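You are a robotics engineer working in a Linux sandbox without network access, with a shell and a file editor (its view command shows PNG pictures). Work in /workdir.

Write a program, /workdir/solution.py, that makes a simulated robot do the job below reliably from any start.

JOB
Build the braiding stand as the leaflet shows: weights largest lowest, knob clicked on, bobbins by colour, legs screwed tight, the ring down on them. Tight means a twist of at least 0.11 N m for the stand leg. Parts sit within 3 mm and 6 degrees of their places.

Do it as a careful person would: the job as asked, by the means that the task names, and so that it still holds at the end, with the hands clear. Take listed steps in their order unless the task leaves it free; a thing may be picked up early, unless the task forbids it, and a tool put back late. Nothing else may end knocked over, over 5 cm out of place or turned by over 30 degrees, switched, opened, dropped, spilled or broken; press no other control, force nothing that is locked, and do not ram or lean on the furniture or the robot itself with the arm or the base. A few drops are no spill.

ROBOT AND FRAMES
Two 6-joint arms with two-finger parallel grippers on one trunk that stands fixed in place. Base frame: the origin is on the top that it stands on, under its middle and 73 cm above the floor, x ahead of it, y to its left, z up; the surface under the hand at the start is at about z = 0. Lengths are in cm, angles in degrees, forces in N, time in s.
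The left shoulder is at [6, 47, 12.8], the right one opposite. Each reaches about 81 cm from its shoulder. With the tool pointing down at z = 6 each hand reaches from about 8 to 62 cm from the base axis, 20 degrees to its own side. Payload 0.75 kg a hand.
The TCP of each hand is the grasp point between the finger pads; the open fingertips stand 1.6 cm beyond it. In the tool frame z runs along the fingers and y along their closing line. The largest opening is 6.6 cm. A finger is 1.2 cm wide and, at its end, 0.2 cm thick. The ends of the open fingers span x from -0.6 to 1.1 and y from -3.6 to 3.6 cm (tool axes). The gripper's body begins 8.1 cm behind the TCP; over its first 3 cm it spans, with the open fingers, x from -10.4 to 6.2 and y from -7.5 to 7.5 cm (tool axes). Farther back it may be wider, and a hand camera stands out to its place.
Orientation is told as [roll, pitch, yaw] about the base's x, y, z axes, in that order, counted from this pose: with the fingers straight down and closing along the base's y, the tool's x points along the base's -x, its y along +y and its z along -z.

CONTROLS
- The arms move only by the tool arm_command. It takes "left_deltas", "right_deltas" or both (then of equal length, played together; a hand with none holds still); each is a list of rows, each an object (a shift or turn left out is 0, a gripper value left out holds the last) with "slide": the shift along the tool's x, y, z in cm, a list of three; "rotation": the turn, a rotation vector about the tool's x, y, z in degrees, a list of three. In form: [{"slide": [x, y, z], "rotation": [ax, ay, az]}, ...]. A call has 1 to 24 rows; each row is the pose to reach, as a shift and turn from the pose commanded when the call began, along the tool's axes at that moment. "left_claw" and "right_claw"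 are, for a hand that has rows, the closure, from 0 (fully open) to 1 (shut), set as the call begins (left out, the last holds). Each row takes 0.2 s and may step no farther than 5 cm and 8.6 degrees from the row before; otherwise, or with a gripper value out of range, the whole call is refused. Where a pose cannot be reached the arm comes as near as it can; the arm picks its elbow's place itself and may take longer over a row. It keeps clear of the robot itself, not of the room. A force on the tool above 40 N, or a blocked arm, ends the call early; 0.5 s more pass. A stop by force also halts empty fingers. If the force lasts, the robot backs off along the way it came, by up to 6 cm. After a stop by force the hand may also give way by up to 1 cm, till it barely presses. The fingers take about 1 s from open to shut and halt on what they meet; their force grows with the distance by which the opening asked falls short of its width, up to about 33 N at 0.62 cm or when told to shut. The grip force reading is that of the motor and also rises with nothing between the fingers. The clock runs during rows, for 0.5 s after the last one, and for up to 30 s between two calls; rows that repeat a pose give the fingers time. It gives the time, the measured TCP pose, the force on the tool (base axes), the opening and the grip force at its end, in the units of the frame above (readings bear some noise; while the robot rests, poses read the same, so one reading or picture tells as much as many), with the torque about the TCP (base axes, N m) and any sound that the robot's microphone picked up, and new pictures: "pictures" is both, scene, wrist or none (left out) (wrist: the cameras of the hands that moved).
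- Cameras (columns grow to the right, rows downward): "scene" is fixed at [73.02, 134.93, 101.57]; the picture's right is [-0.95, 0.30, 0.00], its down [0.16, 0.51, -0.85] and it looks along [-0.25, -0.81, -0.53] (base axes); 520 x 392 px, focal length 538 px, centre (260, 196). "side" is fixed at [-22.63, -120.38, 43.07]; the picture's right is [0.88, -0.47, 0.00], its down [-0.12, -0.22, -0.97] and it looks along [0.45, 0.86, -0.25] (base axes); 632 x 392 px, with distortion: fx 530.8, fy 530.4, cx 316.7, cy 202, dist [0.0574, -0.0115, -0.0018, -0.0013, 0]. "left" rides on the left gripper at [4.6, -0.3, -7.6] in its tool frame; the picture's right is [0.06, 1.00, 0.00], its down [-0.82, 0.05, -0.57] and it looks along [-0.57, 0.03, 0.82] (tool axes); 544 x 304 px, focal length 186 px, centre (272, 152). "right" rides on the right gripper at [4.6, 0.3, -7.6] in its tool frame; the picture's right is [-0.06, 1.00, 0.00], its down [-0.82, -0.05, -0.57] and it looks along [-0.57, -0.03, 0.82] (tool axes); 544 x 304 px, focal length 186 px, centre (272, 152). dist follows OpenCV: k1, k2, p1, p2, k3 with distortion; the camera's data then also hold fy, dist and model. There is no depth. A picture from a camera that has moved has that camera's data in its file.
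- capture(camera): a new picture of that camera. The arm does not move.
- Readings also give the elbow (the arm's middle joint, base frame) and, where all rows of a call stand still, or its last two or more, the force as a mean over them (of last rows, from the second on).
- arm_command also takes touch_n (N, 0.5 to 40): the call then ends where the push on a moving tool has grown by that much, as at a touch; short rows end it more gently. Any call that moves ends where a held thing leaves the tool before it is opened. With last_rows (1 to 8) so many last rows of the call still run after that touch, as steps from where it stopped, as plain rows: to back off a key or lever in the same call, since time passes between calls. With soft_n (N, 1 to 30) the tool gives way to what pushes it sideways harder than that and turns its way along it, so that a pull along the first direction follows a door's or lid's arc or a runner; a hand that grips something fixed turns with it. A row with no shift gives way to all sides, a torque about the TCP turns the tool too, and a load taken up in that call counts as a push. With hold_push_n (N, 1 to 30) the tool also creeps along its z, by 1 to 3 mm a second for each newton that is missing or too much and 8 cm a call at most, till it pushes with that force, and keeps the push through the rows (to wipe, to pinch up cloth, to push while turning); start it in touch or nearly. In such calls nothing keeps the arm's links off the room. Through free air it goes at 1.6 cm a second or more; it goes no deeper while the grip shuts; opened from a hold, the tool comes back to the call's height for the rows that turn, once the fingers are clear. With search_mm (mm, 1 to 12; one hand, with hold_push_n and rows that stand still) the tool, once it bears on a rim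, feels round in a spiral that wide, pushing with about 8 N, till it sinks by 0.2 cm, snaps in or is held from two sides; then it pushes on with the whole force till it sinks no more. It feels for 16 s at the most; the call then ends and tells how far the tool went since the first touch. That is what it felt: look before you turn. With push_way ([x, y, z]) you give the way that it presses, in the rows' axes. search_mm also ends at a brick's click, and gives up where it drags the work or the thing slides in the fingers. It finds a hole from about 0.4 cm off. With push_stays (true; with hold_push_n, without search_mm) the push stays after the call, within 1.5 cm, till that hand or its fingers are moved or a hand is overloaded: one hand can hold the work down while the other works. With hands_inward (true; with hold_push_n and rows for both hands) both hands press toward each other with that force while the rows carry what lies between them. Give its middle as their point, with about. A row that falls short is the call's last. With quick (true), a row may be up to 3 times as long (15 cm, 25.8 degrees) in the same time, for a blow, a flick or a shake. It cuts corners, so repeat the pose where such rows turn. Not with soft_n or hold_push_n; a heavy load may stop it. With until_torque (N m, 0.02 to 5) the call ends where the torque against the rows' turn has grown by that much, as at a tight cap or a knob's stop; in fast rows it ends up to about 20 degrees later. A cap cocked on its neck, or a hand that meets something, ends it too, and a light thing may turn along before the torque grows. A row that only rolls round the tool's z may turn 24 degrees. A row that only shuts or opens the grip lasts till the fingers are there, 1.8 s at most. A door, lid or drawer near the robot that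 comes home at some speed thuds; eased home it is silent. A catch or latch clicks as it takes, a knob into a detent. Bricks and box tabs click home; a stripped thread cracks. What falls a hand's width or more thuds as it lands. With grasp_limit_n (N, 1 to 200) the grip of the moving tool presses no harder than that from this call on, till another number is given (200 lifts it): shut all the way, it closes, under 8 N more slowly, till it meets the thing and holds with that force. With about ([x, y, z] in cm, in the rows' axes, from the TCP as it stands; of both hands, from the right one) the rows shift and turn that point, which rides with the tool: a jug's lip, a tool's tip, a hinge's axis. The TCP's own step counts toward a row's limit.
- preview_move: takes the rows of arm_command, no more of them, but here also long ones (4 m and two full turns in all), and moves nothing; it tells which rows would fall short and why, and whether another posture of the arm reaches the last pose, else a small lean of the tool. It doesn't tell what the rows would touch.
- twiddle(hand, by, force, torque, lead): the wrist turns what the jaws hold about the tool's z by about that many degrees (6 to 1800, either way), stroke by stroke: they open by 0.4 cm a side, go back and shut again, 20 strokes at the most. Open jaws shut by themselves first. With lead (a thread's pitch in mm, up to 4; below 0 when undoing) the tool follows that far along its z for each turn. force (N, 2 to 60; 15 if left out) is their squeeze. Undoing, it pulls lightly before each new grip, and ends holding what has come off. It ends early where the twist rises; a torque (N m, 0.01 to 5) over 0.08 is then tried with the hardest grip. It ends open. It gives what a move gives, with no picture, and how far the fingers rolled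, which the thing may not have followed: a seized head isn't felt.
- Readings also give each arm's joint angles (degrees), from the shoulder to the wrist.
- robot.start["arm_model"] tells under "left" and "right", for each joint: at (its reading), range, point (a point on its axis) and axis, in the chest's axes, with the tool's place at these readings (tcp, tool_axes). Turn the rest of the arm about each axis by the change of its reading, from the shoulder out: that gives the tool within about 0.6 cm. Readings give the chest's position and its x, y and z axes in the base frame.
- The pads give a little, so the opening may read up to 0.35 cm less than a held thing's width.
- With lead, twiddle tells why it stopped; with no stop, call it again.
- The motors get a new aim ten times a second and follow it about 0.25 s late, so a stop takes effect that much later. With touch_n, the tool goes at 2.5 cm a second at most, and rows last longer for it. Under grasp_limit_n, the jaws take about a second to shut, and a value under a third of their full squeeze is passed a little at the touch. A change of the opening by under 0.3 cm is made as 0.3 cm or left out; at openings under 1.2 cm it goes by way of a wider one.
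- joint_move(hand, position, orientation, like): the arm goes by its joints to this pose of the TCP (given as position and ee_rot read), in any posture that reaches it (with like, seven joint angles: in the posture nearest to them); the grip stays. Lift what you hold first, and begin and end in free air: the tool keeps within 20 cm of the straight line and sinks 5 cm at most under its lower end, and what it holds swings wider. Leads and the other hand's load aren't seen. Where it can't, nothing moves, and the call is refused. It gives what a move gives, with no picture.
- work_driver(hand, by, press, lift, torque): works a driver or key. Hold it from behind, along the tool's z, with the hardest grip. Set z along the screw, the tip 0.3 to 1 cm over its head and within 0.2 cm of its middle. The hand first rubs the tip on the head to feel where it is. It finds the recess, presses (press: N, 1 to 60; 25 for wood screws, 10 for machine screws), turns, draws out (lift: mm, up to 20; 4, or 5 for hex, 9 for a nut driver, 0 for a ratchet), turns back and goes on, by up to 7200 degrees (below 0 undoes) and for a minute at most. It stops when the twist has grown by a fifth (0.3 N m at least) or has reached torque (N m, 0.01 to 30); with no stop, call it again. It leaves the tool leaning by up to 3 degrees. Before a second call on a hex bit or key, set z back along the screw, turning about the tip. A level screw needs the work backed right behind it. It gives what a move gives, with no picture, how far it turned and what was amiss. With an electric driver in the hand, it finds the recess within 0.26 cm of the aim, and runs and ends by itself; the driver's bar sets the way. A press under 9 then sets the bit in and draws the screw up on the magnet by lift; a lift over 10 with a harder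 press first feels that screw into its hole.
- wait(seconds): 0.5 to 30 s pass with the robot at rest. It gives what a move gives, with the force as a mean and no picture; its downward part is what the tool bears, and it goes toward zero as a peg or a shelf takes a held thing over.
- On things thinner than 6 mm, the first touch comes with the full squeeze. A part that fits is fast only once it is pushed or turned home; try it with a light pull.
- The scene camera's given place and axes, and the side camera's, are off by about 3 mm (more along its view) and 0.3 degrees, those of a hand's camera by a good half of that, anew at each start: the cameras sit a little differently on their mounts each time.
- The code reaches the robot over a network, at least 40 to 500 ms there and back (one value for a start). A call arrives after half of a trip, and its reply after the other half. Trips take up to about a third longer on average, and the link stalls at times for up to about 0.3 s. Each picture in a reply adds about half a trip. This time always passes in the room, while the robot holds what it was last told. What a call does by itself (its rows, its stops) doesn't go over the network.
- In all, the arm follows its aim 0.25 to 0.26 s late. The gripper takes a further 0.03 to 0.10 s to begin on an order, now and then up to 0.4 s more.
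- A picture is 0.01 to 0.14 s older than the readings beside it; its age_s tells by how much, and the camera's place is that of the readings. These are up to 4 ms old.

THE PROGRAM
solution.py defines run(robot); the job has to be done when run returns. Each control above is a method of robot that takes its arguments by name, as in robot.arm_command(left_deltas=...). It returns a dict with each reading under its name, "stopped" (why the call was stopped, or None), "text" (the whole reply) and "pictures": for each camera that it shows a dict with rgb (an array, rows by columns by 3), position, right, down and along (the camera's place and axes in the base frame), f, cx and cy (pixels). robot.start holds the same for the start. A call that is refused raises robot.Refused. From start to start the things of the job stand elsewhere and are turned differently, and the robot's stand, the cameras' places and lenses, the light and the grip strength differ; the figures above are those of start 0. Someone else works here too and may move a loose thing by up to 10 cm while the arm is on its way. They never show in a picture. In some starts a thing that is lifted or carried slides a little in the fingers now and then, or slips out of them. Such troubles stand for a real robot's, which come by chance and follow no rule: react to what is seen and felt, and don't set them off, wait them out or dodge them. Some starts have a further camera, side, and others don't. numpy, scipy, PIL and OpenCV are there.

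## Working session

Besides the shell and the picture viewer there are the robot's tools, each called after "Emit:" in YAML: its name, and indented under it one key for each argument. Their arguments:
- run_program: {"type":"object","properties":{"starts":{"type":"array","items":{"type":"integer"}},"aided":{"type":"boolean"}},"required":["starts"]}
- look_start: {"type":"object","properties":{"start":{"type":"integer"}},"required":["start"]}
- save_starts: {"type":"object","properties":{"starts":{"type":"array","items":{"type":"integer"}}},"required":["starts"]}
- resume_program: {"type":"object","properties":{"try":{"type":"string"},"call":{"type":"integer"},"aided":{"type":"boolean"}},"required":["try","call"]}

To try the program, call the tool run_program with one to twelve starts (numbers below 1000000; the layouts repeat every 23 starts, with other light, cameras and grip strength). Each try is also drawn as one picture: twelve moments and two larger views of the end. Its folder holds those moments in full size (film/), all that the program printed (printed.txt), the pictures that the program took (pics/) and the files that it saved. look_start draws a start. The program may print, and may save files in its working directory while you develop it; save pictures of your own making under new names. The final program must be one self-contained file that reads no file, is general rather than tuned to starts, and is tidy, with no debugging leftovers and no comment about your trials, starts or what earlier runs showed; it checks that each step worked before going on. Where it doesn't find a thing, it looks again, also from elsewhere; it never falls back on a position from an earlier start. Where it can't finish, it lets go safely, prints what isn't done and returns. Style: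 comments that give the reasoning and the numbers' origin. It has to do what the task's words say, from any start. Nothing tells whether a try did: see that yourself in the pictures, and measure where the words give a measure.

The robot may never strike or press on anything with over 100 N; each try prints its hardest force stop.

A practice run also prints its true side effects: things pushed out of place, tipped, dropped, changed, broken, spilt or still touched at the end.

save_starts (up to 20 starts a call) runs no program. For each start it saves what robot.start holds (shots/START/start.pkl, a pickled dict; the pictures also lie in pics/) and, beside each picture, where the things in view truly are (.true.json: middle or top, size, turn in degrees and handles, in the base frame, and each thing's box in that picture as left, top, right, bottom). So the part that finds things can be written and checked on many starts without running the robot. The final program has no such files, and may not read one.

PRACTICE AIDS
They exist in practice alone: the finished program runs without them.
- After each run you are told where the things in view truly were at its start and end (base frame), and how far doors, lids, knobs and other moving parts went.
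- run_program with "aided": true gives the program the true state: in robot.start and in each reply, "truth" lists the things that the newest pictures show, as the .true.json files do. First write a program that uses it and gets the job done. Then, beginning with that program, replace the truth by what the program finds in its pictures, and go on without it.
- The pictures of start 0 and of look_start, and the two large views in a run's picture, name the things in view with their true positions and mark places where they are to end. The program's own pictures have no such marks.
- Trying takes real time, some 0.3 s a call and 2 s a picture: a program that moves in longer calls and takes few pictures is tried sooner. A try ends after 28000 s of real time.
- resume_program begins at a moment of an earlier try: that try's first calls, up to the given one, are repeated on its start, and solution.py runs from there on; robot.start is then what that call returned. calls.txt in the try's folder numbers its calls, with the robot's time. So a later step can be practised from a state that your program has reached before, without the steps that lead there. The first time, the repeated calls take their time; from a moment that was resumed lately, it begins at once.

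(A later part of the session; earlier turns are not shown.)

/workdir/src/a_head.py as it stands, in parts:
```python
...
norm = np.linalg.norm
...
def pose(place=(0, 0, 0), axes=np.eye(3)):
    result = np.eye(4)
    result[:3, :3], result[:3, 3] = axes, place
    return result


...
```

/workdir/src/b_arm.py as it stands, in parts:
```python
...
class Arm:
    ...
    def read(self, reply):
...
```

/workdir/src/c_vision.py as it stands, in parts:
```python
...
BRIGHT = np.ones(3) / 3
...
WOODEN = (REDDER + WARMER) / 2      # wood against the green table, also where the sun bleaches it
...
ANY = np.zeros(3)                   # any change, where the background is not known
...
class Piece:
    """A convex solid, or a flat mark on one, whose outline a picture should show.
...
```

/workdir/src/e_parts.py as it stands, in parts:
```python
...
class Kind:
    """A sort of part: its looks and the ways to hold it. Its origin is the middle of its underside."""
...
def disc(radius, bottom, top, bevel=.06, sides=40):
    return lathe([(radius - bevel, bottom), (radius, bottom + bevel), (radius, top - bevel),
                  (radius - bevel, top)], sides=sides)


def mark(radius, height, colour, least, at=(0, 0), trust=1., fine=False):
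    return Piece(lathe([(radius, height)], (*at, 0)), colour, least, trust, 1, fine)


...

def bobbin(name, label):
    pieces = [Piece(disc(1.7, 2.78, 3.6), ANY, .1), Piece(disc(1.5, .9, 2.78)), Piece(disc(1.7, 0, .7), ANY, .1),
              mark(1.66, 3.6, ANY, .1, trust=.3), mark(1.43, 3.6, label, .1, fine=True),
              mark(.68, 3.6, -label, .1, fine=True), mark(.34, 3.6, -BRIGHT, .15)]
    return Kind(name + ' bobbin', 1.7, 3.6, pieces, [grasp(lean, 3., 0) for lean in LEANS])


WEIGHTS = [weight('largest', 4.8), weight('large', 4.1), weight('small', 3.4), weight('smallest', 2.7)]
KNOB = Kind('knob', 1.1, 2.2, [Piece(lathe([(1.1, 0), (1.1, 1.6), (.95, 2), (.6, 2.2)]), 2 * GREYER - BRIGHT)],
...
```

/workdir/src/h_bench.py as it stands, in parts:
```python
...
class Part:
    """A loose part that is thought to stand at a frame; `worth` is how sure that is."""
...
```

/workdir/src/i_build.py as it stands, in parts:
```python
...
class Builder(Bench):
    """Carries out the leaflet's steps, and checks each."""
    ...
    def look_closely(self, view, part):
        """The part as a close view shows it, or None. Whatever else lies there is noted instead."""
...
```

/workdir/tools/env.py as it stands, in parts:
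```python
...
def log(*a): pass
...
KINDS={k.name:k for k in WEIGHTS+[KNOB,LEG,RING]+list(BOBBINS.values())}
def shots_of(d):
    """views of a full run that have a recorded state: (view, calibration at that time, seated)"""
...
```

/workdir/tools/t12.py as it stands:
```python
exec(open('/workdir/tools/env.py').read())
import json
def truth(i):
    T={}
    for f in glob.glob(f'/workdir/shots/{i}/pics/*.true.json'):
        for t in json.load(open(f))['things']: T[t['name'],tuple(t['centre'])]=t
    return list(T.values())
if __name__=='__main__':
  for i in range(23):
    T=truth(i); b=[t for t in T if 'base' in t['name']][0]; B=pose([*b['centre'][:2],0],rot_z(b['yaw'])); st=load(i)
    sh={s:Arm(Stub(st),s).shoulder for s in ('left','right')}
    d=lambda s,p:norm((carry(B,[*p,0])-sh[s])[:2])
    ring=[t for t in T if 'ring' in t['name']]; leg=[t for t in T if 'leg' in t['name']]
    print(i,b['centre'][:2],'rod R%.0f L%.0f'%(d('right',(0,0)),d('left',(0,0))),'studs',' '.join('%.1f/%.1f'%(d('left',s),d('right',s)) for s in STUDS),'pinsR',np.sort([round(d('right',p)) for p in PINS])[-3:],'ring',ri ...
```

```bash
cd /workdir; cat src/i_build.py
```

```text
# ---------------------------------------------------------------- building

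class Builder(Bench):
    """Carries out the leaflet's steps, and checks each."""

    # ---- taking a part

    def look_closely(self, view, part):
        """The part as a close view shows it, or None. Whatever else lies there is noted instead."""
        kind, back = part.kind, inverse(view.camera)
        if kind is RING:
            spread = spread_in(back[:3, :3], (1, 1, .2), (.2, .2, 4))
            fits = [(kind, view.fit(kind.pieces, back @ part.frame, spread, (12, 8, 5, 3, 2, 2)))]
        elif kind is LEG:
            fits = [(kind, fit_standing(view, kind, part.place, kind.pieces, .6))]
        else:
            fits, tried = [], []
            for other, place in suspects(view):
                near = norm((place - part.place)[:2])
                if (near < 2.5 or other is kind and near < 12) and not any(
                        other is k and norm(place - p) < .6 for k, p in tried):
                    tried.append((other, place))
                    fits.append((other, fit_standing(view, other, place, other.pieces, .25)))
        self.loose.remove(part)
        found = []
        for other, fit in sorted(fits, key=lambda item: -item[1].merit()):
            frame = view.camera @ fit.frame
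            seen = Part(other, pose(frame[:3, 3], rot_z(bearing(frame[:, 0]))), 1 + fit.share())
            log('  close', other.name, '%.2f' % fit.share(), fit.count, seen.place)  #D
            if fit.share() > (.66 if other in WEIGHTS + [KNOB] else .5) and not any(seen.overlaps(p) for p in found):
                self.loose = [p for p in self.loose if not p.overlaps(seen)] + [seen]
                found.append(seen)
        shot(view, 'pre', *[(back @ p.frame, p.kind.pieces) for p in found])  #D
        return min((p for p in found if p.kind is kind), key=lambda p: norm(p.place - part.place), default=None)

    def take(self, part, move):
        """Picks a part up as planned; returns False if it was not where the plan had it."""
        arm, kind, tool = move.arm, part.kind, part.frame @ move.hold
        over = part.place[2] + kind.height + 3 + TIP - tool[2, 3]
        self.travel(arm, raised(tool, over))
        arm.grip(OPEN)
        seen = self.look_closely(arm.look(), part)
        if seen is None or norm((seen.place - part.place)[:2]) > 1.2:
            return False
        twist = wrap(bearing(seen.frame[:, 0]) - bearing(part.frame[:, 0]), 90) if kind is RING else 0
        frame = pose(seen.place, rot_z(twist + bearing(part.frame[:, 0])))
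        tool = frame @ move.hold
        arm.grip(kind.opening)
        arm.tour(plumb_line(arm, tool, np.linspace(over - 1, .7, 4)), 2.)
        pinch = np.array([0, 0, 1.])
        arm.poise(tool, pinch, .5, .12)
        arm.sink(pinch, carry(tool, pinch)[2] + .15)
        arm.relax()
        # The fingers centre the part between them, and leave it where it is along them.
        held = inverse(arm.tool()) @ frame
        held[1, 3] = inverse(move.hold)[1, 3]
        arm.grip(0)
        self.loose.remove(seen)
        log(' grip %.2f' % arm.width, difference(held, inverse(move.hold)))  #D
        if not -.65 < arm.width - kind.width < .25:     # the pads give, and a bobbin's thread more
            arm.grip(kind.opening)
            return False
        arm.load, arm.held = kind, held
        arm.tour(plumb_line(arm, arm.tool(), (1, 2, 3, 4)), 1.5, free=False)
        return True

    def look_at_load(self, arm):
        """Measures how the part now sits in the fingers, and tells whether the base is in its place."""
        kind, view, back = arm.load, arm.look(), inverse(arm.lens())
        if arm.has_lost_load():
            raise Failure(f'the {kind.name} has left the fingers')
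        guess, axes = back @ arm.held, back[:3, :3]
        # It can slide and swing between the pads, but hardly move along their closing line.
        pinch = carry(back, (0, 0, 1 if kind.height < 3 else 0))
        lever = np.eye(6)
        lever[:3, 3:] = np.radians(np.cross(np.eye(3), guess[:3, 3] - pinch)).T
        for slide, swing in ((.25, 2), (.6, 7)):
            spread = lever @ spread_in(axes, (slide, .08, slide), (1, swing, 2 if kind is RING else .01)) @ lever.T
            starts = [lever @ np.r_[axes @ (x, 0, z), axes @ (0, angle, 0)]
                      for x in (0, -slide, slide) for z in (0, -slide, slide)
                      for angle in ((0,) if swing < 5 else (0, -swing, swing))]
            fit = max((view.fit(kind.pieces, guess, spread, (6, 4, 3, 2, 2), view.fingers, displaced(guess, start))
                       for start in starts), key=Fit.share)
            log('  load %.2f %d' % (fit.share(), fit.count), difference(arm.lens() @ fit.frame, arm.held), arm.width)  #D
            if fit.share() > .72:
                break
        if fit.share() > .45:
            arm.held = arm.lens() @ fit.frame
        view.paint(view.hidden, carry(back @ arm.held, kind.points), 5)
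        seen = self.calibration.observe(view, base_pieces(self.seated))
        shot(view, 'load', (fit.frame, kind.pieces), (self.calibration.seen_from(view, self.calibration.state), base_pieces(self.seated)))  #D
        return seen

    @staticmethod
    def tool_for(arm, frame):
        """The tool's pose that brings the held part to a frame."""
        return frame @ inverse(arm.held)

    def let_go(self, arm):
        """Opens without pressing on anything, and rises clear of the part."""
        kind, top = arm.load, carry(arm.tool() @ arm.held, (0, 0, arm.load.height))[2]
        arm.relax()
        arm.load = None
        arm.grip(kind.opening)
        over = top + 1.5 - carry(arm.tool(), FINGERTIPS)[2]
        arm.tour(plumb_line(arm, arm.tool(), np.linspace(0, over, 5)[1:]), 2.)

    # ---- putting it on the table

    def free_places(self, kind):
        """Places on the table with room for a part and the fingers around it."""
        places = grid(0, (8, 50), (-40, 40), 2.).reshape(-1, 3)
        return [at for at in places[clearance(places, self.obstacles()) > kind.radius + 2.2] if self.on_table(at)]

    def put_down(self, arm, frame):
        kind, foot = arm.load, arm.held[:3, 3]
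        self.travel(arm, self.tool_for(arm, raised(frame, 3)))
        self.look_at_load(arm)
        arm.straight(self.tool_for(arm, raised(frame, .6)))
        arm.sink(foot, -.5)
        frame = arm.tool() @ arm.held
        self.loose.append(Part(kind, pose(frame[:3, 3], rot_z(bearing(frame[:, 0]))), 1))
        self.let_go(arm)

    def relay(self, part, target, rise):
        """The best Move to a place on the table from which the other arm can go on, costed with both."""
        def detour(place):
            spans = [norm((place - arm.shoulder)[:2]) for arm in self.arms]
            return max(50, *spans) + .05 * norm(place - part.place)

        best, obstacles = Move(), self.obstacles(part)
        for place in sorted(self.free_places(part.kind), key=detour)[:6]:
            first = best_move(self.arms, part.kind, part.frame, pose(place), 1, obstacles)
            first.cost += 3 + best_move(self.arms, part.kind, pose(place), target, rise, obstacles).cost
            best = min(best, first, key=lambda move: move.cost)
        return best

    # ---- putting it on its peg

    def thread(self, arm, seat, top, yaw):
        """Lowers the held part over its peg; `seat` is in the base's frame, `top` the peg's height.

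        The base stands loose and would be dragged along by a part that feels around on the peg.
        So the part comes straight down, and if it lands on the peg it lifts and tries anew where
        the hole is most likely to be, given the places at which it was not.
        """
        def frame(height, aside=(0, 0)):
            return self.base @ pose((*seat[:2] + aside, height), rot_z(yaw))

        kind = arm.load
        self.travel(arm, self.tool_for(arm, frame(top + 2)))
        self.look_at_load(arm)
        arm.straight(self.tool_for(arm, frame(top + .8)))
        # The pictures place part and peg to about 0.1 cm, and the chamfers catch about 0.13 cm.
        spots = grid(0, (-.48, .5), (-.48, .5), .04).reshape(-1, 3)[:, :2]
        belief = 1 / (1 + (norm(spots, axis=1) / .2) ** 2) ** 3
        catch = np.exp(-(cdist(spots, spots) / .16) ** 2)
        for _ in range(14):
            # The ring hides the base; it goes by the view that was taken just before it was lifted.
            if not self.look_at_load(arm) and kind is not RING:
                raise Failure('the base is not where it was')
            foot, aside = arm.held[:3, 3], spots[np.argmax(catch @ belief)]
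            arm.poise(self.tool_for(arm, frame(top, aside)), foot, .6, .05)
            arm.nudge(top - .1 - arm.slopes_at(foot)[0][2])
            entered = arm.sink(foot, top - (.6 if kind in (LEG, RING) else .45))
            landed = carry(inverse(self.base) @ arm.tool(), foot) - (*seat[:2], top)
            log(' peck', aside, entered, landed)  #D
            if entered:
                return
            belief *= 1 - .85 * np.exp(-(norm(spots - landed[:2], axis=1) / .14) ** 4)
            self.calibration.loosen(.03)
            arm.nudge(top + .7 - arm.slopes_at(foot)[0][2])
        raise Failure(f'the {kind.name} does not go onto its peg')

    def mount(self, arm, seat, top, yaw):
        """Threads the held part on, lowers it to its seat and lets go once a picture shows it there."""
        kind = arm.load
        self.thread(arm, seat, top, yaw)
        # A leg rests on its thread, 0.4 cm up, till it is screwed down.
        foot, rest = arm.held[:3, 3], seat[2] + (.4 if kind is LEG else 0)
        if arm.slopes_at(foot)[0][2] > rest + 1:
            frame = arm.tool() @ arm.held
            frame[:3, 3] = carry(self.base, (*seat[:2], rest + .3))
            arm.straight(self.tool_for(arm, frame), .8, free=False)
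        arm.heard = ''
        arm.sink(foot, rest + (-.3 if kind in (KNOB, LEG, RING) else .15))
        self.calibration.loosen(.2)
        if kind is KNOB:
            self.press(arm)
        else:
            arm.relax()
            self.look_at_load(arm)
            miss = carry(inverse(self.base) @ arm.tool(), arm.held[:3, 3]) - (*seat[:2], rest)
            log(' seat', miss, arm.heard)  #D
            if norm(miss[:2]) > .5 or miss[2] > .55:
                raise Failure(f'the {kind.name} does not reach its seat')
        self.seated.append((kind, seat))
        self.let_go(arm)

    @staticmethod
    def press(arm):
        """Presses harder, some 4 N a nudge and short of the 40 N stop, till the knob's catch snaps."""
        with suppress(Failure):
            for _ in range(7):
                if 'snap' not in arm.heard and arm.force[2] < 32:
                    arm.nudge(-.3)
                    log('   press', arm.tool()[2, 3], arm.force, arm.heard)  #D

    def credit(self, part):
        """How sure a part is; less so if the same spot looks more like something else."""
        rival = any(other.worth > part.worth and other.overlaps(part) for other in self.loose)
        return min(part.worth, .8) - .12 * rival

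    def choose(self, kind, seat, top, near):
        """A part of this kind, looked for if need be, a Move for it, and whether that ends at the seat."""
        effort = 0
        while True:
            parts = [part for part in self.loose if part.kind is kind]
            surest = max(map(self.credit, parts), default=0)
            if surest < .6 - .05 * effort:
                if effort == 4:
                    raise GivenUp(f'the {kind.name} was not found within reach')
                self.search_for(kind, near, effort)
                effort += 1
                continue
            target, rise = self.base @ pose(seat), top + .8 - seat[2]
            part, move = min(((part, best_move(self.arms, kind, part.frame, target, rise, self.obstacles(part)))
                              for part in parts if self.credit(part) > surest - .08), key=lambda pair: pair[1].cost)
            relay = self.relay(part, target, rise) if move.cost > 6 and kind is not LEG else move
            log(' move %.1f relay %.1f' % (move.cost, relay.cost), part.place)  #D
            if min(move.cost, relay.cost) < np.inf:
                return (part, move, True) if move.cost <= relay.cost else (part, relay, False)
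            self.loose.remove(part)

    def install(self, kind, seat, top):
        """Finds a part of this kind and mounts it, by way of the table where no one arm reaches both."""
        seat, near, move, trouble = np.array(seat, float), None, None, f'the {kind.name} could not be picked up'
        log('INSTALL', kind.name, seat)  #D
        for _ in range(10):
            try:
                if not (move and move.arm.load):
                    part, move, direct = self.choose(kind, seat, top, near)
                    log('  %s lean %.0f' % (move.arm.side, np.degrees(np.arccos(min(1, -move.hold[2, 2])))), move.arm.readings_for(part.frame @ move.hold), move.arm.readings_for(move.target @ move.hold))  #D
                    near, yaw = part.place.copy(), bearing((inverse(self.base) @ move.target)[:, 0])
                    if kind is RING:
                        self.look_at_stand(move.arm, move.target @ move.hold)
                    if not self.take(part, move):
                        continue
                if direct:
                    return self.mount(move.arm, seat, top, yaw)
                self.put_down(move.arm, move.target)
            except Failure as failure:
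                log('FAILURE', failure)  #D
                trouble = str(failure)
                self.recover()
        raise GivenUp(trouble)

    def look_at_stand(self, arm, tool):
        """Calibrates an arm on the base from just over a pose, so that it can go there blind."""
        self.travel(arm, raised(tool, 4))
        arm.grip(OPEN)
        view = arm.look()
        seen = self.calibration.observe(view, base_pieces(self.seated))
        shot(view, 'stand', (self.calibration.seen_from(view, self.calibration.state), base_pieces(self.seated)))  #D
        if not seen:
            raise Failure('the base is not where it was')

    def recover(self):
        """Lifts the working hand clear after a mishap, and finds the base anew."""
        arm = self.working
        with suppress(Failure):
            if arm.load and arm.has_lost_load():
                arm.load = None
            if not arm.load:
                arm.grip(arm.width + 1.6)
            arm.tour(plumb_line(arm, arm.tool(), (2, 4, 6)), 1.5, free=False)
            self.find_base(arm, 2)

    # ---- screwing a leg tight

    def screw(self, at):
        """Screws a leg down by strokes of the tool's roll, with the hand upright over it."""
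        def upright(arm):
            """The grip's pose: so low that the rail clears the legs' tops by 2 cm, which spares reach."""
            place = carry(self.base, (*at, 11.5))
            return pose(place, tool_axes(bearing(place - arm.shoulder) + 150))

        def twist():
            arm.send([arm.aim + 2.5 * roll, arm.aim + 5 * roll])
            return abs(np.dot(arm.reply[arm.side + '_torque'], arm.tool()[:3, 2]))

        arm, roll = min(self.arms, key=lambda arm: strain(arm, upright(arm))), np.eye(6)[5]
        log('TIGHTEN', arm.side, arm.readings_for(upright(arm)))  #D
        self.travel(arm, raised(upright(arm), 8.5))
        arm.grip(4.6)
        arm.tour(plumb_line(arm, upright(arm), (6, 4, 2, .3)), 2.)
        for _ in range(8):      # the thread has 3.2 turns, a stroke 0.8
            arm.renew_aim()
            view = arm.look()
            seen = self.calibration.observe(view, base_pieces(self.seated))
            shot(view, 'screw', (self.calibration.seen_from(view, self.calibration.state), base_pieces(self.seated)))  #D
            arm.poise(upright(arm), np.zeros(3), 0, .08)
            arm.grip(0)
            if abs(arm.width - LEG.width) > .5:
                raise Failure('the leg is not between the fingers')
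            arm.send([arm.aim + 290 * roll], until_torque=.09)
            log('  stroke', bool(arm.reply['stopped']), arm.q, carry(inverse(self.base) @ arm.tool(), np.zeros(3)) - (*at, 0), arm.width)  #D
            # The reading scatters by 0.04 N m, so take the mean of four. The pads slip at about
            # 0.2 N m, which keeps the thread from being stripped.
            twists = [twist() for _ in range(4)] if arm.reply['stopped'] else [0]
            if len(twists) > 1: log('   twist', np.array(twists), '%.1f' % (arm.aim[5] - arm.q[5]), arm.heard)  #D
            arm.relax()
            arm.grip(3.8)
            self.calibration.loosen(.15)
            if np.mean(twists) >= .14:
                arm.tour(plumb_line(arm, arm.tool(), (2, 4, 6, 8.5)), 2.)
                return
            arm.send([arm.aim + (-150 - arm.q[5]) * roll])
        raise Failure('a leg does not get tight')

    def persist(self, step, *arguments):
        """Tries a step up to three times."""
        for _ in range(3):
            try:
                return step(*arguments)
            except Failure as failure:
                log('FAILURE', failure)  #D
                trouble = str(failure)
                self.recover()
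        raise GivenUp(trouble)

    # ---- the leaflet

    def farthest_first(self, places, arm):
        return sorted(places, key=lambda at: -norm(carry(self.base, (*at, 0)) - arm.shoulder))

    def build(self):
        self.explore()
        height = BOARD_TOP
        for kind in WEIGHTS + [KNOB]:
            if 'w' in SKIP: break  #D
            self.install(kind, (0, 0, height), ROD_TOP)
            height += kind.height
        for colour in ('yellow', 'red', 'green', 'blue'):
            if 'b' in SKIP: break  #D
            pins = [at for at, wanted in zip(PINS, PIN_COLOURS) if wanted == colour]
            for at in self.farthest_first(pins, self.right):
                self.install(BOBBINS[colour], (*at, BOARD_TOP), PIN_TOP)
        if 'l' in SKIP: return  #D
        # The far legs come first, while no others stand in the way of the leaning hand.
        for at in self.farthest_first(STUDS, self.left):
            self.install(LEG, (*at, BOARD_TOP), STUD_TOP)
            self.persist(self.screw, at)
        self.install(RING, (0, 0, BOARD_TOP + LEG_SHOULDER), BOARD_TOP + LEG.height)
        for arm in self.arms:
            self.park(arm)
```

```bash
cd /workdir; cat tools/env.py; cat tools/t27.py; cat tools/t16.py; cat tools/st.py; ls runs | tail -20
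```

```text
import sys,glob,time; sys.path[:0]=['/workdir/tools']
from sheet import *
_last=last; tile=grid
for f in sorted(glob.glob('/workdir/src/[a-y]_*.py')): exec(compile(open(f).read(),f,'exec'))
def log(*a): pass
def shot(*a,**k): pass
def show_world(*a): pass
np.set_printoptions(precision=2,suppress=True,linewidth=200)
def draw(v,frame,pieces,s=2,o=None,col=(0,0,255)):
    o=up(v.rgb,s) if o is None else o
    for p in pieces:
        c=carry(frame,in_front(frame,p.corners))
        if len(c)<3: continue
        h=cv2.convexHull(v.pixels(c).astype(np.float32))
        cv2.polylines(o,[(((h+.5)*s-.5).clip(-3e4,3e4)*16).astype(np.int32)],True,col,1,cv2.LINE_AA,4)
    return o
class Stub:
    def __init__(s,start): s.start=start
def views_of(d):
    """(index, picture, last readings) of every capture in a recorded run"""
    r=rec(d); arms={k:Arm(Stub(r['start']),k) for k in ('left','right')}; out=[]
    for i,(n,kw,rp) in enumerate(r['calls']):
        if n=='capture' and kw['camera'] in arms:
            a=arms[kw['camera']]; p=dict(pic(rp)); p['rgb']=cv2.imdecode(p['rgb'],1)
            a.q=a.refined(a.q,camera_pose(p)@inverse(a.mount)); v=View(p,a); v.i=i; v.truth=rp.get('truth'); out.append(v)
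        elif 'left_position' in rp:
            for a in arms.values(): a.read(rp)
    return r,arms,out
def survey(d):
    r,arms,vs=views_of(d); C=Calibration([arms['left'],arms['right']]); tags={i:t for t,i in r['tags'] if t!='state'}
    C.state[:]=r['tags'][-1][1]
    for v in vs: v.tag=tags.get(v.i,'cal')
    return r,C,vs

KINDS={k.name:k for k in WEIGHTS+[KNOB,LEG,RING]+list(BOBBINS.values())}
def shots_of(d):
    """views of a full run that have a recorded state: (view, calibration at that time, seated)"""
    r=rec(d); arms={k:Arm(Stub(r['start']),k) for k in ('left','right')}; C=Calibration([arms['left'],arms['right']]); tags={int(f.split('/')[-1][1:5]):f.split('_')[-1][:-4] for f in glob.glob(d+'/s[0-9]*.jpg')}
    for i,(n,kw,rp) in enumerate(r['calls']):
        if n=='capture' and i+1 in r['states']:
            st=r['states'][i+1]; C.state[:]=st['state']; C.spread=st['spread'].copy(); a=arms[kw['camera']]; p=dict(pic(rp)); p['rgb']=cv2.imdecode(p['rgb'],1)
            a.load=KINDS.get(st['load']); a.held=st['held']
            a.q=a.refined(a.q,camera_pose(p)@inverse(a.mount)); v=View(p,a); v.i=i+1; v.tag=tags.get(i+1); yield v,C,[(KINDS[k],x) for k,x in st['seated']]
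        elif 'left_position' in rp:
            for a in arms.values(): a.read(rp)
exec(open('/workdir/tools/env.py').read())
import copy,re
data=[]
for d in sorted(glob.glob('runs/024_*'))+['runs/021_start21']:
    n=0; lastk=None
    for v,C,se in shots_of(d):
        if v.tag=='pre': n=0
        if v.tag=='load' and 'bobbin' in v.arm.load.name:
            n+=1
            if n==1 and len(data)<40: data.append((d[-7:],v,v.arm.load.name.split()[0],v.arm.lens().copy(),v.arm.held.copy()))
print(len(data))
LAB=dict(yellow=WARMER, red=REDDER, green=-REDDER, blue=-WARMER)
def model(c,p):
    label=LAB[c]; rt,zb,zf,rl,ri,rf=p
    return [Piece(disc(rf, zf, 3.6), ANY, .1), Piece(disc(rt, zb, zf,.01),label-.5*BRIGHT,.1), Piece(disc(rf, 0, .7), WOODEN, .05,.3),
              mark(rf-.04, 3.6, ANY, .1, trust=.3), mark(rl, 3.6, label, .1, fine=True),
              mark(ri, 3.6, -label, .1, fine=True), mark(.34, 3.6, -BRIGHT, .15)]
def fit(v,c,lens,held,p,start=None):
    back=inverse(lens); g=back@held; axes=back[:3,:3]; lever=np.eye(6); lever[:3,3:]=np.radians(np.cross(np.eye(3),g[:3,3]-back[:3,3])).T
    sp=lever@spread_in(axes,(.6,.08,.6),(1,7,.01))@lever.T; P=model(c,p)
    if start is not None: return v.fit(P,g,sp,(3,2,2),v.fingers,start)
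    return max((v.fit(P,g,sp,(6,4,3,2,2),v.fingers,displaced(g,lever@np.r_[0,0,0,axes@(0,a,0)])) for a in (0,4,8,-4)),key=Fit.share)
def score(v,c,p,F):
    P=model(c,p); pts,nm,tg,wh,tr=v.match(F,P,2,v.fingers); m=((tg-v.pixels(carry(F,pts)))*nm).sum(1)
    return ((tr>0)/(1+(m/.6)**2)).mean(),[np.median(m[(wh==k)&(tr>0)]) if ((wh==k)&(tr>0)).any() else 0 for k in range(7)],[((wh==k)&(tr>0)&(abs(m)<1.2)).sum()/max(1,(wh==k).sum()) for k in range(7)]
p=np.array([1.5,.75,2.78,1.43,.68,1.7]); F=[fit(v,c,l,h,p).frame for _,v,c,l,h in data]
def total(p): return np.mean([score(v,c,p,fit(v,c,l,h,p,f).frame)[0] for (_,v,c,l,h),f in zip(data,F)])
best=total(p); print(best)
for it in range(2):
    for k,st in ((0,.04),(1,.1),(2,.04),(3,.015),(4,.015),(5,.015)):
        for sg in (1,-1):
            while True:
                q=p.copy(); q[k]+=sg*st/(1+it); s=total(q)
                if s>best: best,p=s,q
                else: break
    F=[fit(v,c,l,h,p).frame for _,v,c,l,h in data]; best=total(p); print(p.round(3).tolist(),best)
S=[score(v,c,p,f) for (_,v,c,l,h),f in zip(data,F)]
print(np.median([s[1] for s in S],0),np.mean([s[2] for s in S],0))
for (d,v,c,l,h),f,s in list(zip(data,F,S))[::2]: print(d,v.i,c,'%.2f'%s[0],difference(l@f,h))
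exec(open('/workdir/tools/t12.py').read().split("if __name__")[0])
for s in (3,5,10,14,16,18,19,21):
    r,C,vs=survey('runs/020_start%d'%s); T=truth(s)
    for tag in (('right','right2'),):
        t0=time.time(); F=find_parts([v for v in vs if v.tag in tag]); G=F; F=[]
        for f in G:
            if all(norm(f[2]-g[2])>f[1].radius+g[1].radius-.3 for g in F): F.append(f)
        S=[t for t in T if t['size'][0]<5 and 'leg' not in t['name']]; o=[]; used=set(); W=[]; N=[]
        for w,k,p in F:
            j=min(range(len(S)),key=lambda j:norm(p[:2]-S[j]['centre'][:2])); d=norm(p[:2]-S[j]['centre'][:2])
            ok=d<1.5 and abs(S[j]['size'][0]-2*k.radius)<.1 and abs(S[j]['size'][2]-k.height)<.1
            if ok: used.add(j); W.append(w); N.append(k.name[0] if 'bob' in k.name else '')
            else: o.append('[%s %.0f,%.0f %.2f %s]'%(k.name[:8],p[0],p[1],w,S[j]['name'][:9] if d<3 else ''))
        print(s,len(tag),'%.0fs'%(time.time()-t0),'min %.2f'%min(W),''.join(sorted(N)),' '.join(o[:4]),len(o),[(S[j]['name'][:9],S[j]['centre'][:2]) for j in range(len(S)) if j not in used])
import sys,re,glob,numpy as np
# per run: one line with calls per step, pecks, failures
for d in sorted(sum([glob.glob('/workdir/runs/%s*'%a) for a in sys.argv[1:]],[])):
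    L=open(d+'/log.txt').read().split('\n'); out=[]; cur=None
    for l in L:
        w=l.split()
        if len(w)<2 or not w[0].isdigit(): continue
        if w[1] in('INSTALL','TIGHTEN','DONE','NOT'):
            if cur: out.append('%s%d%s'%(cur[0],int(w[0])-cur[1],cur[2]))
            cur=[(w[2][:3] if w[1]=='INSTALL' else 'T'),int(w[0]),''] if w[1] in('INSTALL','TIGHTEN') else None
        elif cur:
            if w[1]=='peck' and 'False' in l: cur[2]+='x'
            if w[1]=='FAILURE': cur[2]+='F'
            if w[1]=='world': cur[2]+='S'
            if w[1] in('left','right'): cur[2]+=w[1][0].upper()
    print(d.split('/')[-1],' '.join(out),'|',' '.join(x[5:] for x in L[-3:] if 'DONE' in x or 'real' in x))
    for l in L:
        if 'FAILURE' in l or 'crack' in l or 'thud' in l or 'Error' in l or ('** stopped' in l and 'torque grew' not in l and 'snap' not in l): print('    ',l[:150])
019_start0
020_start10
020_start14
020_start16
020_start18
020_start19
020_start21
020_start3
020_start5
021_start21
021_start3
022_start21
022_start5
023_start21
024_start0
024_start10
024_start18
024_start19
024_start3
024_start5
```

```bash
cd /workdir; python3 tools/t16.py 2>&1 | cut -c1-220 > /tmp/before.txt & 
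cp -r src /tmp/src_before; sleep 3; python3 - <<'E'
import re
p='/workdir/src/e_parts.py'; s=open(p).read()
a=s.index("def bobbin"); b=s.index("    return Kind(name + ' bobbin'")
s=s[:a]+'''def bobbin(name, label):
    """Two wooden flanges with thread between them, and a round label of the thread's colour on top."""
    pieces = [Piece(disc(1.7, 2.8, 3.6), ANY, .1),
              Piece(disc(1.56, .9, 2.8, .01), label - .5 * BRIGHT, .1, fine=True),
              Piece(disc(1.7, 0, .7), WOODEN, .05, trust=.3), mark(1.66, 3.6, ANY, .1, trust=.3),
              mark(1.467, 3.6, label, .1, fine=True), mark(.635, 3.6, -label, .1, fine=True),
              mark(.37, 3.6, -BRIGHT, .15)]
'''+s[b:]
open(p,'w').write(s)
E
python3 tools/t16.py 2>&1 | cut -c1-220; wait; echo; cat /tmp/before.txt
```

```text
3 2 7s min 0.79 bbggrryy [knob 33,-52 0.47 ] [knob 73,-26 0.46 ] [largest  74,-13 0.36 ] [knob 72,-19 0.34 ] 9 []
5 2 6s min 0.81 bbggrryy [yellow b 60,-18 0.40 ] [yellow b 28,-16 0.37 ] [yellow b 40,-11 0.30 ] [yellow b 46,-21 0.30 ] 7 []
10 2 7s min 0.81 bbggrryy [yellow b 24,-11 0.44 ] [yellow b 18,13 0.37 ] [knob 24,-44 0.30 ] [yellow b 35,-30 0.30 ] 6 []
14 2 7s min 0.80 bbggrryy [knob 34,-43 0.41 ] [smallest 24,-43 0.41 ] [yellow b 25,-15 0.40 ] [red bobb 30,-61 0.33 ] 9 []
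16 2 7s min 0.70 bbggrryy [yellow b 40,-20 0.47 ] [yellow b 54,8 0.41 ] [knob 16,-62 0.40 ] [knob 33,-59 0.38 ] 8 []
18 2 9s min 0.70 bbggrryy [largest  74,-13 0.44 ] [largest  60,13 0.42 ] [knob 34,-52 0.39 ] [yellow b 54,7 0.36 ] 10 []
19 2 7s min 0.78 bbggrryy [yellow b 45,-24 0.63 ] [small we 54,10 0.36 ] [largest  60,15 0.35 ] [yellow b 38,-28 0.33 braiding ] 7 []
21 2 9s min 0.84 bbggrryy [largest  69,-4 0.56 ] [knob 34,-52 0.48 ] [knob 9,-63 0.47 ] [yellow b 68,4 0.47 ] 22 []

3 2 7s min 0.78 bbggrryy [knob 33,-52 0.47 ] [knob 73,-26 0.46 ] [yellow b 38,-12 0.38 ] [yellow b 21,18 0.37 ] 12 []
5 2 6s min 0.83 bbggrryy [yellow b 28,-16 0.44 ] [yellow b 60,-18 0.44 ] [yellow b 40,-11 0.33 ] [yellow b 46,-21 0.31 ] 7 []
10 2 7s min 0.81 bbggrryy [yellow b 24,-11 0.46 ] [yellow b 38,-13 0.45 ] [yellow b 18,15 0.44 ] [yellow b 35,-30 0.33 ] 7 []
14 2 7s min 0.84 bbggrryy [yellow b 25,-15 0.43 ] [knob 34,-43 0.41 ] [smallest 24,-43 0.41 ] [red bobb 30,-61 0.35 ] 13 []
16 2 7s min 0.65 bbggrryy [yellow b 40,-20 0.50 ] [yellow b 54,8 0.46 ] [knob 16,-62 0.40 ] [knob 33,-59 0.38 ] 13 []
18 2 9s min 0.78 bbggrryy [yellow b 45,-11 0.51 braiding ] [largest  74,-13 0.44 ] [largest  60,13 0.42 ] [yellow b 54,7 0.41 ] 14 []
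19 2 7s min 0.80 bbggrryy [yellow b 45,-24 0.64 ] [yellow b 53,8 0.46 ] [yellow b 52,12 0.37 ] [yellow b 38,-28 0.36 braiding ] 10 []
21 2 9s min 0.84 bbggrryy [largest  69,-4 0.56 ] [yellow b 69,4 0.53 ] [knob 34,-52 0.48 ] [knob 9,-63 0.47 ] 28 []
```

```bash
cd /workdir; cat tools/t12.py | head -20; cat > tools/t28.py <<'E'
exec(open('/workdir/tools/env.py').read())
import re
# replay close looks: what does the best-merit fit say near the planned place?
for d in sys.argv[1:]:
    L=open(d+'/log.txt').read().split('\n'); inst=[]
    for l in L:
        w=l.split()
        if len(w)>2 and w[1]=='INSTALL': kind=KINDS[' '.join(l.split('INSTALL ')[1].split('[')[0].split())]
        if len(w)>2 and w[1]=='move': inst.append((int(w[0]),kind,np.array([float(x) for x in l.split('[')[1].strip(']').split()])))
    out=[]
    for v,C,se in shots_of(d):
        if v.tag!='pre': continue
        _,kind,place=[x for x in inst if x[0]<=v.i][-1]
        if 'bobbin' not in kind.name: continue
        B=Builder.__new__(Builder); part=Part(kind,pose(place),1); B.loose=[part]
        seen=B.look_closely(v,part)
        out.append('%d:%s %s'%(v.i,kind.name[0],'NONE '+str([p.kind.name for p in B.loose]) if seen is None else '%.2f/%.1f'%(seen.worth-1,norm((seen.place-place)[:2]))))
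    print(d[-7:],' '.join(out))
E
python3 tools/t28.py runs/024_start0 runs/024_start10 runs/024_start18 & python3 tools/t28.py runs/024_start19 runs/024_start3 runs/024_start5; wait
```

```text
exec(open('/workdir/tools/env.py').read())
import json
def truth(i):
    T={}
    for f in glob.glob(f'/workdir/shots/{i}/pics/*.true.json'):
        for t in json.load(open(f))['things']: T[t['name'],tuple(t['centre'])]=t
    return list(T.values())
if __name__=='__main__':
  for i in range(23):
    T=truth(i); b=[t for t in T if 'base' in t['name']][0]; B=pose([*b['centre'][:2],0],rot_z(b['yaw'])); st=load(i)
    sh={s:Arm(Stub(st),s).shoulder for s in ('left','right')}
    d=lambda s,p:norm((carry(B,[*p,0])-sh[s])[:2])
    ring=[t for t in T if 'ring' in t['name']]; leg=[t for t in T if 'leg' in t['name']]
    print(i,b['centre'][:2],'rod R%.0f L%.0f'%(d('right',(0,0)),d('left',(0,0))),'studs',' '.join('%.1f/%.1f'%(d('left',s),d('right',s)) for s in STUDS),'pinsR',np.sort([round(d('right',p)) for p in PINS])[-3:],'ring',ring and ring[0]['centre'][:2],'leg',leg and (leg[0]['centre'][:2],leg[0]['yaw']),np.round(st['left_position']),np.round(st['right_position']))
_start0 213:y 0.86/0.2 246:y 0.88/0.3 254:y NONE [] 256:y NONE ['red bobbin'] 264:y 0.89/0.2 272:y 0.88/0.1 280:y 0.91/0.1 288:y 0.90/0.1 296:y 0.87/0.1 304:y 0.90/0.1 312:y 0.89/0.1
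start10 261:y 0.88/0.2 293:y 0.83/0.4 324:r 0.86/0.3 358:r NONE [] 366:r 0.84/0.1 400:g 0.92/0.3 547:g 0.94/0.1 742:b 0.95/0.4 771:b 0.91/0.2 801:b 0.90/0.1
start18 211:y 0.93/0.1 314:y 0.80/0.3 342:r 0.94/0.3 373:r 0.85/0.3 375:r 0.75/0.1 383:r 0.66/0.2 391:r 0.65/0.0 399:r 0.83/0.1 407:r 0.73/0.1 415:r 0.82/0.1 423:r 0.76/0.1 431:r 0.75/0.2 439:r 0.74/0.1
start19 219:y 0.90/0.3 272:y 0.70/0.3 280:y 0.71/0.2 288:y 0.69/0.2 296:y 0.71/0.1 304:y 0.72/0.3 312:y 0.70/0.1 320:y 0.73/0.1 328:y 0.69/0.1 336:y NONE ['small weight'] 344:y 0.71/0.0
_start3 252:y 0.88/0.4 281:y NONE [] 283:y NONE [] 291:y 0.91/0.8 321:r 0.90/0.2 346:r 0.93/0.4 380:g 0.98/0.2 408:g 0.95/0.2 465:b 0.90/0.7
_start5 226:y 0.95/0.2 256:y 0.89/0.1 264:y 0.85/0.0 272:y 0.86/0.0 280:y 0.87/0.1 288:y 0.88/0.0 296:y 0.88/0.0 304:y 0.86/0.0 312:y 0.86/0.1 320:y 0.86/0.0 328:y 0.87/0.0
```

```bash
cd /workdir; python3 - <<'E'
import glob,re
for d in sorted(glob.glob('runs/024_*')):
    L=open(d+'/log.txt').read().split('\n'); cur=[]; n=0
    for l in L:
        w=l.split()
        if len(w)<2: continue
        if w[1]=='INSTALL': k=w[2]
        if w[1]=='sink': cur.append('%s/%s'%(w[2],w[4]))
        elif w[1]=='peck':
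            if 'False' in l or len(cur)>2 or n%4==0: print(d[-3:],k,' '.join(cur),'T' if 'True' in l else 'x',l.split(']')[1].split('[')[-1])
            cur=[]; n+=1
        elif w[1]!='sink': cur=[]
E
```

```text
rt0 largest 7.75/-1 7.55/0 T -0.02  0.02 -0.65
rt0 smallest 8.15/1 7.79/-2 7.68/1 T  0.02 -0.05 -0.52
rt0 knob 7.91/0 7.78/3 7.37/1 T -0.05  0.01 -0.83
rt0 yellow 4.51/3 4.01/-0 3.90/3 T  0.04 -0.13 -0.5 
t10 largest 8.45/-1 8.13/-2 8.05/-0 7.69/0 T  0.03  0.02 -0.51
t10 smallest 8.33/2 8.04/0 7.76/1 7.62/1 T -0.04 -0.08 -0.58
t10 knob 7.88/2 7.61/0 T -0.15  0.12 -0.59
t10 yellow 4.37/3 4.03/0 4.02/3 3.56/2 T  0.03 -0.04 -0.84
t10 red 4.17/-0 3.98/-0 3.82/2 T  0.04 -0.04 -0.58
t10 red 4.81/0 4.28/-2 3.98/-1 3.83/2 T -0.06  0.06 -0.57
t10 green 4.31/7 4.25/9 x -0.06 -0.08 -0.15
t10 green 4.25/7 4.15/9 3.94/11 T  0.02 -0.05 -0.46
t10 green 4.28/6 4.27/14 4.26/16 x  0.04  0.05 -0.14
t10 green 4.31/7 4.30/12 x  0.01 -0.03 -0.1 
t10 green 4.33/11 4.32/15 x -0.1  -0.06 -0.08
t10 green 4.29/7 4.28/11 x -0.09  0.13 -0.12
t10 green 4.31/9 4.29/14 x  0.14 -0.12 -0.11
t10 green 4.31/9 4.29/12 x  0.1   0.1  -0.11
t10 green 4.32/8 4.32/12 x -0.11 -0.18 -0.08
t10 green 4.34/6 4.34/10 x -0.22 -0.03 -0.06
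t10 green 4.31/8 4.30/13 x  0.17  0.08 -0.1 
t10 green 4.32/9 4.31/14 x -0.03 -0.17 -0.09
t10 green 4.29/7 4.28/12 x -0.09  0.3  -0.12
t10 green 4.32/8 4.30/12 x  0.19 -0.13 -0.1 
t10 green 4.29/9 4.27/12 x -0.16  0.15 -0.13
t10 green 4.28/9 3.79/3 T  0.2   0.4  -0.61
t10 green 4.42/3 4.41/11 x -0.07 -0.09  0.01
t10 green 4.54/6 4.53/13 x -0.09  0.    0.13
t10 green 4.47/-0 4.48/4 4.47/7 x -0.07 -0.02  0.07
t10 green 4.48/1 4.46/5 4.45/5 x -0.03 -0.01  0.05
t10 green 4.58/2 4.59/5 4.58/10 x -0.02  0.09  0.18
t10 green 4.49/2 4.48/7 x  0.02 -0.02  0.08
t10 green 4.55/-2 4.52/2 4.52/3 x  0.02 -0.05  0.12
t10 green 4.51/1 4.50/8 x 0.06 0.03 0.1 
t10 green 4.55/6 4.53/6 x  0.08 -0.17  0.13
t10 green 4.53/7 4.53/8 x 0.11 0.14 0.13
t10 green 4.55/10 4.52/11 x -0.31  0.01  0.12
t10 green 4.53/7 4.53/10 x -0.14  0.11  0.13
t10 green 4.48/3 4.49/11 x -0.1   0.05  0.09
t10 green 4.49/3 4.46/4 4.44/14 x -0.01  0.03  0.04
t10 green 4.48/1 4.47/1 x 0.02 0.07 0.07
t10 green 4.53/9 4.53/4 x -0.04 -0.09  0.13
t10 green 4.59/1 4.59/13 x  0.06 -0.02  0.19
t10 green 4.51/8 4.51/6 x  0.08 -0.05  0.11
t10 blue 4.34/4 3.92/2 T  0.11  0.1  -0.48
t10 blue 4.43/5 4.33/5 4.24/7 3.57/3 T  0.02  0.22 -0.83
t10 blue 4.47/6 4.47/9 x -0.18 -0.    0.07
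t10 blue 4.50/5 4.49/8 4.49/9 x -0.03 -0.08  0.09
t10 blue 4.54/2 4.49/4 4.49/8 x -0.08  0.02  0.09
t10 blue 4.49/2 4.48/12 x -0.02  0.04  0.08
t10 blue 4.50/4 4.49/6 x  0.02 -0.02  0.09
t10 blue 4.49/3 4.48/6 x  0.12 -0.02  0.08
t10 blue 4.61/2 4.49/1 4.48/5 4.46/5 x 0.02 0.04 0.06
t10 blue 4.47/5 4.46/4 4.46/7 x 0.03 0.07 0.06
t10 blue 4.68/10 4.66/10 x -0.08 -0.15  0.26
t10 blue 4.51/4 4.49/5 x -0.03  0.18  0.09
t10 blue 4.50/3 4.49/8 x  0.06 -0.34  0.09
t10 blue 4.47/3 4.47/4 4.46/6 x  0.17 -0.08  0.06
t10 blue 4.46/3 4.45/6 4.44/6 x  0.04 -0.03  0.04
t10 blue 4.47/5 4.45/7 x  0.1  -0.09  0.05
t10 blue 4.45/4 4.46/7 x 0.02 0.02 0.06
t10 blue 4.46/4 4.46/8 x -0.1   0.01  0.06
t10 blue 4.46/6 4.45/7 x -0.06 -0.    0.05
t10 blue 4.45/6 4.44/7 x 0.06 0.04 0.04
t10 blue 4.48/2 4.47/4 4.47/7 x -0.08 -0.13  0.07
t10 blue 4.48/2 4.47/6 4.46/6 x  0.12 -0.08  0.06
t10 blue 4.45/1 4.44/4 4.43/7 x -0.03  0.2   0.03
t10 blue 4.45/4 4.43/7 x 0.11 0.09 0.03
t10 blue 4.61/1 4.49/5 4.49/7 4.47/11 x  0.1  -0.19  0.07
t10 blue 4.48/5 4.48/6 x  0.04 -0.01  0.08
t10 blue 4.47/2 4.48/7 x -0.15  0.06  0.08
t10 blue 4.48/2 4.48/7 x -0.03 -0.05  0.08
t10 blue 4.47/3 4.47/5 4.46/10 x 0.01 0.09 0.06
t10 blue 4.53/2 4.53/7 4.53/8 x  0.13 -0.15  0.13
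t10 blue 4.47/3 4.46/7 x 0.11 0.01 0.06
t10 blue 4.50/5 4.48/6 x -0.21 -0.12  0.08
t10 blue 4.45/2 4.45/5 4.44/10 x 0.05 0.17 0.04
t10 blue 4.49/1 4.47/8 x -0.01 -0.28  0.07
t10 blue 4.46/5 4.46/6 4.45/10 x 0.16 0.04 0.05
t10 blue 4.50/2 4.19/2 3.76/1 T -0.01  0.34 -0.64
t10 leg 3.25/-0 3.03/-2 2.60/-2 T -0.31 -0.21 -1.  
t10 leg 3.64/4 3.64/8 3.63/12 x -0.08  0.1   0.03
t10 leg 3.63/7 3.06/1 2.66/0 T -0.08 -0.24 -0.94
t10 ring 16.65/1 16.47/1 16.12/2 15.57/-2 T -0.02 -0.1  -1.13
t18 largest 8.09/-1 8.02/2 7.47/-2 T  0.04  0.03 -0.73
t18 large 8.32/0 8.03/2 7.62/-1 T  0.06  0.03 -0.58
t18 knob 7.92/2 7.63/2 T  0.13 -0.08 -0.57
t18 yellow 4.47/2 4.44/6 x  0.14 -0.03  0.04
t18 yellow 4.48/3 4.46/3 x -0.01  0.05  0.06
t18 yellow 4.45/1 4.44/7 4.42/6 x  0.03 -0.07  0.02
t18 yellow 4.48/1 4.48/6 4.40/6 x -0.03  0.07  0.  
t18 yellow 4.46/4 4.46/7 x -0.08  0.02  0.06
t18 yellow 4.48/-1 4.48/6 4.47/6 x -0.07 -0.14  0.07
t18 yellow 4.46/-0 4.47/3 4.33/5 4.32/6 4.31/8 x  0.13  0.18 -0.09
t18 yellow 4.44/4 4.44/8 x -0.16  0.06  0.04
t18 yellow 4.14/-1 4.01/2 3.66/2 T  0.21 -0.16 -0.74
t18 yellow 4.27/2 4.02/2 3.81/3 T  0.01  0.02 -0.59
t18 red 4.44/3 4.40/4 3.99/2 3.57/-0 T  0.11 -0.04 -0.83
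t19 largest 8.11/-2 8.07/0 7.57/-3 T  0.   -0.02 -0.63
t19 small 8.08/0 7.77/-1 7.47/-0 T  0.04 -0.04 -0.73
t19 smallest 7.88/-1 7.81/2 7.31/-0 T  0.02 -0.07 -0.89
t19 knob 8.04/2 7.92/2 7.69/4 T -0.09  0.03 -0.51
t19 yellow 4.57/2 4.42/3 4.41/4 4.40/9 x 0.04 0.1  0.  
t19 yellow 4.46/0 4.45/3 4.44/6 x -0.03  0.01  0.04
t19 yellow 4.53/2 4.29/2 4.17/3 3.74/0 T  0.05 -0.06 -0.66
rt3 largest 8.06/0 7.82/2 7.59/2 T -0.03  0.   -0.61
rt3 small 7.94/-0 7.83/2 7.36/0 T  0.07 -0.04 -0.84
rt3 knob 7.90/1 7.61/2 T -0.01  0.02 -0.59
rt3 red 4.45/4 4.46/7 4.44/9 x  0.08 -0.01  0.04
rt3 red 4.27/4 3.98/1 3.68/2 T -0.12  0.   -0.72
rt3 green 4.66/8 4.65/12 x -0.12  0.03  0.25
rt3 green 4.62/7 4.61/10 x -0.02 -0.02  0.21
rt3 green 4.60/9 4.59/12 x 0.01 0.02 0.19
rt3 green 4.59/7 4.58/11 x  0.11 -0.08  0.18
rt3 green 4.16/0 3.99/2 3.69/2 T -0.03  0.18 -0.71
rt5 largest  T -0.07  0.08 -0.46
rt5 knob 8.00/1 7.93/3 7.48/4 T -0.01  0.04 -0.72
```

```bash
cd /workdir; for d in runs/024_*; do echo $d; awk '/INSTALL knob/{f=1} /INSTALL yellow/{f=0} f' $d/log.txt | grep -E "grip|peck|sink|press|stopped" | tail -9 | cut -c1-110; done; tail -32 runs/024_start10/log.txt | cut -c1-150
```

```text
runs/024_start0
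 199    sink 7.37 F 1
 199  peck [-0. -0.] True [-0.05  0.01 -0.83]
 200    sink 7.24 F 3
 201    sink 7.10 F 6
 202    sink 7.08 F 7
 203    sink 7.09 F 10
 204    press 9.121787831058551 [-4.3 -7.3 11.2] 
 205 ** stopped: None heard: snap
 205    press 9.023173877389215 [-3.7 -4.4 13. ] snap
runs/024_start10
 245    sink 7.06 F 6
 246    sink 7.06 F 10
 247    press 9.231081292279594 [-4.  -7.7  8.9] 
 248    press 9.227136173998797 [-2.7 -7.  12.8] 
 249    press 9.225341932699695 [ -6.6 -14.1  14.1] 
 250    press 9.212570044124323 [ -7.2 -13.2  14.5] 
 251    press 9.218051640231256 [ -8.3 -18.5  17.3] 
 252 ** stopped: None heard: snap
 252    press 9.054884622744435 [ -8.2 -16.   16.9] snap
runs/024_start18
 199    sink 7.63 F 2
 199  peck [-0. -0.] True [ 0.13 -0.08 -0.57]
 200    sink 7.23 F 0
 201    sink 7.11 F 3
 202    sink 7.11 F 8
 203    sink 7.08 F 9
 204    press 9.200032269455708 [-3.  -6.9 12.5] 
 205 ** stopped: None heard: snap
 205    press 9.13988394986242 [-2.6 -6.7 16.7] snap
runs/024_start19
 204  peck [-0. -0.] True [-0.09  0.03 -0.51]
 205    sink 7.27 F 2
 206    sink 7.08 F 3
 207    sink 7.07 F 9
 208    sink 7.07 F 9
 209    press 8.898027667217516 [-4.4 -7.9 10.6] 
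 210    press 8.902275170247975 [ 1.1  1.7 16.6] 
 211 ** stopped: None heard: snap
 211    press 8.804724077617834 [-0.2 -0.2 17.2] snap
runs/024_start3
 240    sink 7.61 F 2
 240  peck [-0. -0.] True [-0.01  0.02 -0.59]
 241    sink 7.24 F 0
 242    sink 7.09 F 3
 243    sink 7.07 F 12
 244    sink 7.07 F 8
 245    press 9.083099188203565 [-3.4 -7.4 11.2] 
 246 ** stopped: None heard: snap
 246    press 8.98359267102689 [-3.  -5.8 13.7] snap
runs/024_start5
 211    sink 7.48 F 4
 211  peck [-0. -0.] True [-0.01  0.04 -0.72]
 212    sink 7.24 F 3
 213    sink 7.09 F 4
 214    sink 7.09 F 11
 215    sink 7.07 F 11
 216    press 9.238370273154455 [-2.7 -7.7 11.7] 
 217 ** stopped: None heard: snap
 217    press 9.121169772957682 [ 1.3  5.5 17.1] snap
1513   left lean 0 [-11.73   9.34 120.84   0.    49.71   6.96] [-44.87  19.76  73.85   0.    86.28  -8.66]
1514   route 0.0 1
1518   base 0.97 113 [ 0.11 -0.06 -0.01  0.02  0.04 -0.02]
1518   route 0.4 3
1520   close ring 0.86 304 [37.37 34.94  0.12]
1521    poise 0.26 0.44
1522    poise 0.12 0.43
1523    sink 1.12 F 1
1525  grip 5.54 [-0.03  0.    0.09 -0.11 -0.19  0.15]
1526   route 1.0 2
1528   load 0.79 244 [ 0.29 -0.08  0.08 -1.23 -0.32  1.35] 5.54
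1528   base 0.56 5 [-0.01 -0.    0.    0.   -0.    0.  ]
1530   load 0.72 222 [-0.01 -0.01  0.01  0.03 -0.05  0.02] 5.54
1530   load 0.72 222 [-0.01 -0.01  0.01  0.03 -0.05  0.02] 5.54
1530   base 0.83 20 [-0.01 -0.    0.    0.01 -0.01  0.01]
1530    poise 0.10 0.69
1531    poise 0.09 0.66
1532    poise 0.06 0.61
1534    sink 16.65 F 1
1535    sink 16.47 F 1
1536    sink 16.12 F 2
1537    sink 15.57 F -2
1537  peck [-0. -0.] True [-0.02 -0.1  -1.13]
1538    sink 15.49 F 1
1539    sink 15.41 F 6
1541   load 0.67 206 [-0.03  0.   -0.03  0.27 -1.72  0.03] 5.54
1541   load 0.66 204 [-0.04 -0.   -0.03  0.1  -1.62 -0.16] 5.54
1541   base 0.81 17 [-0.02  0.01  0.01  0.   -0.05  0.08]
1541  seat [-0.01 -0.05  0.24] 
1544   route 0.2 2
1545 DONE
1545 real 2061 cpu 68
```

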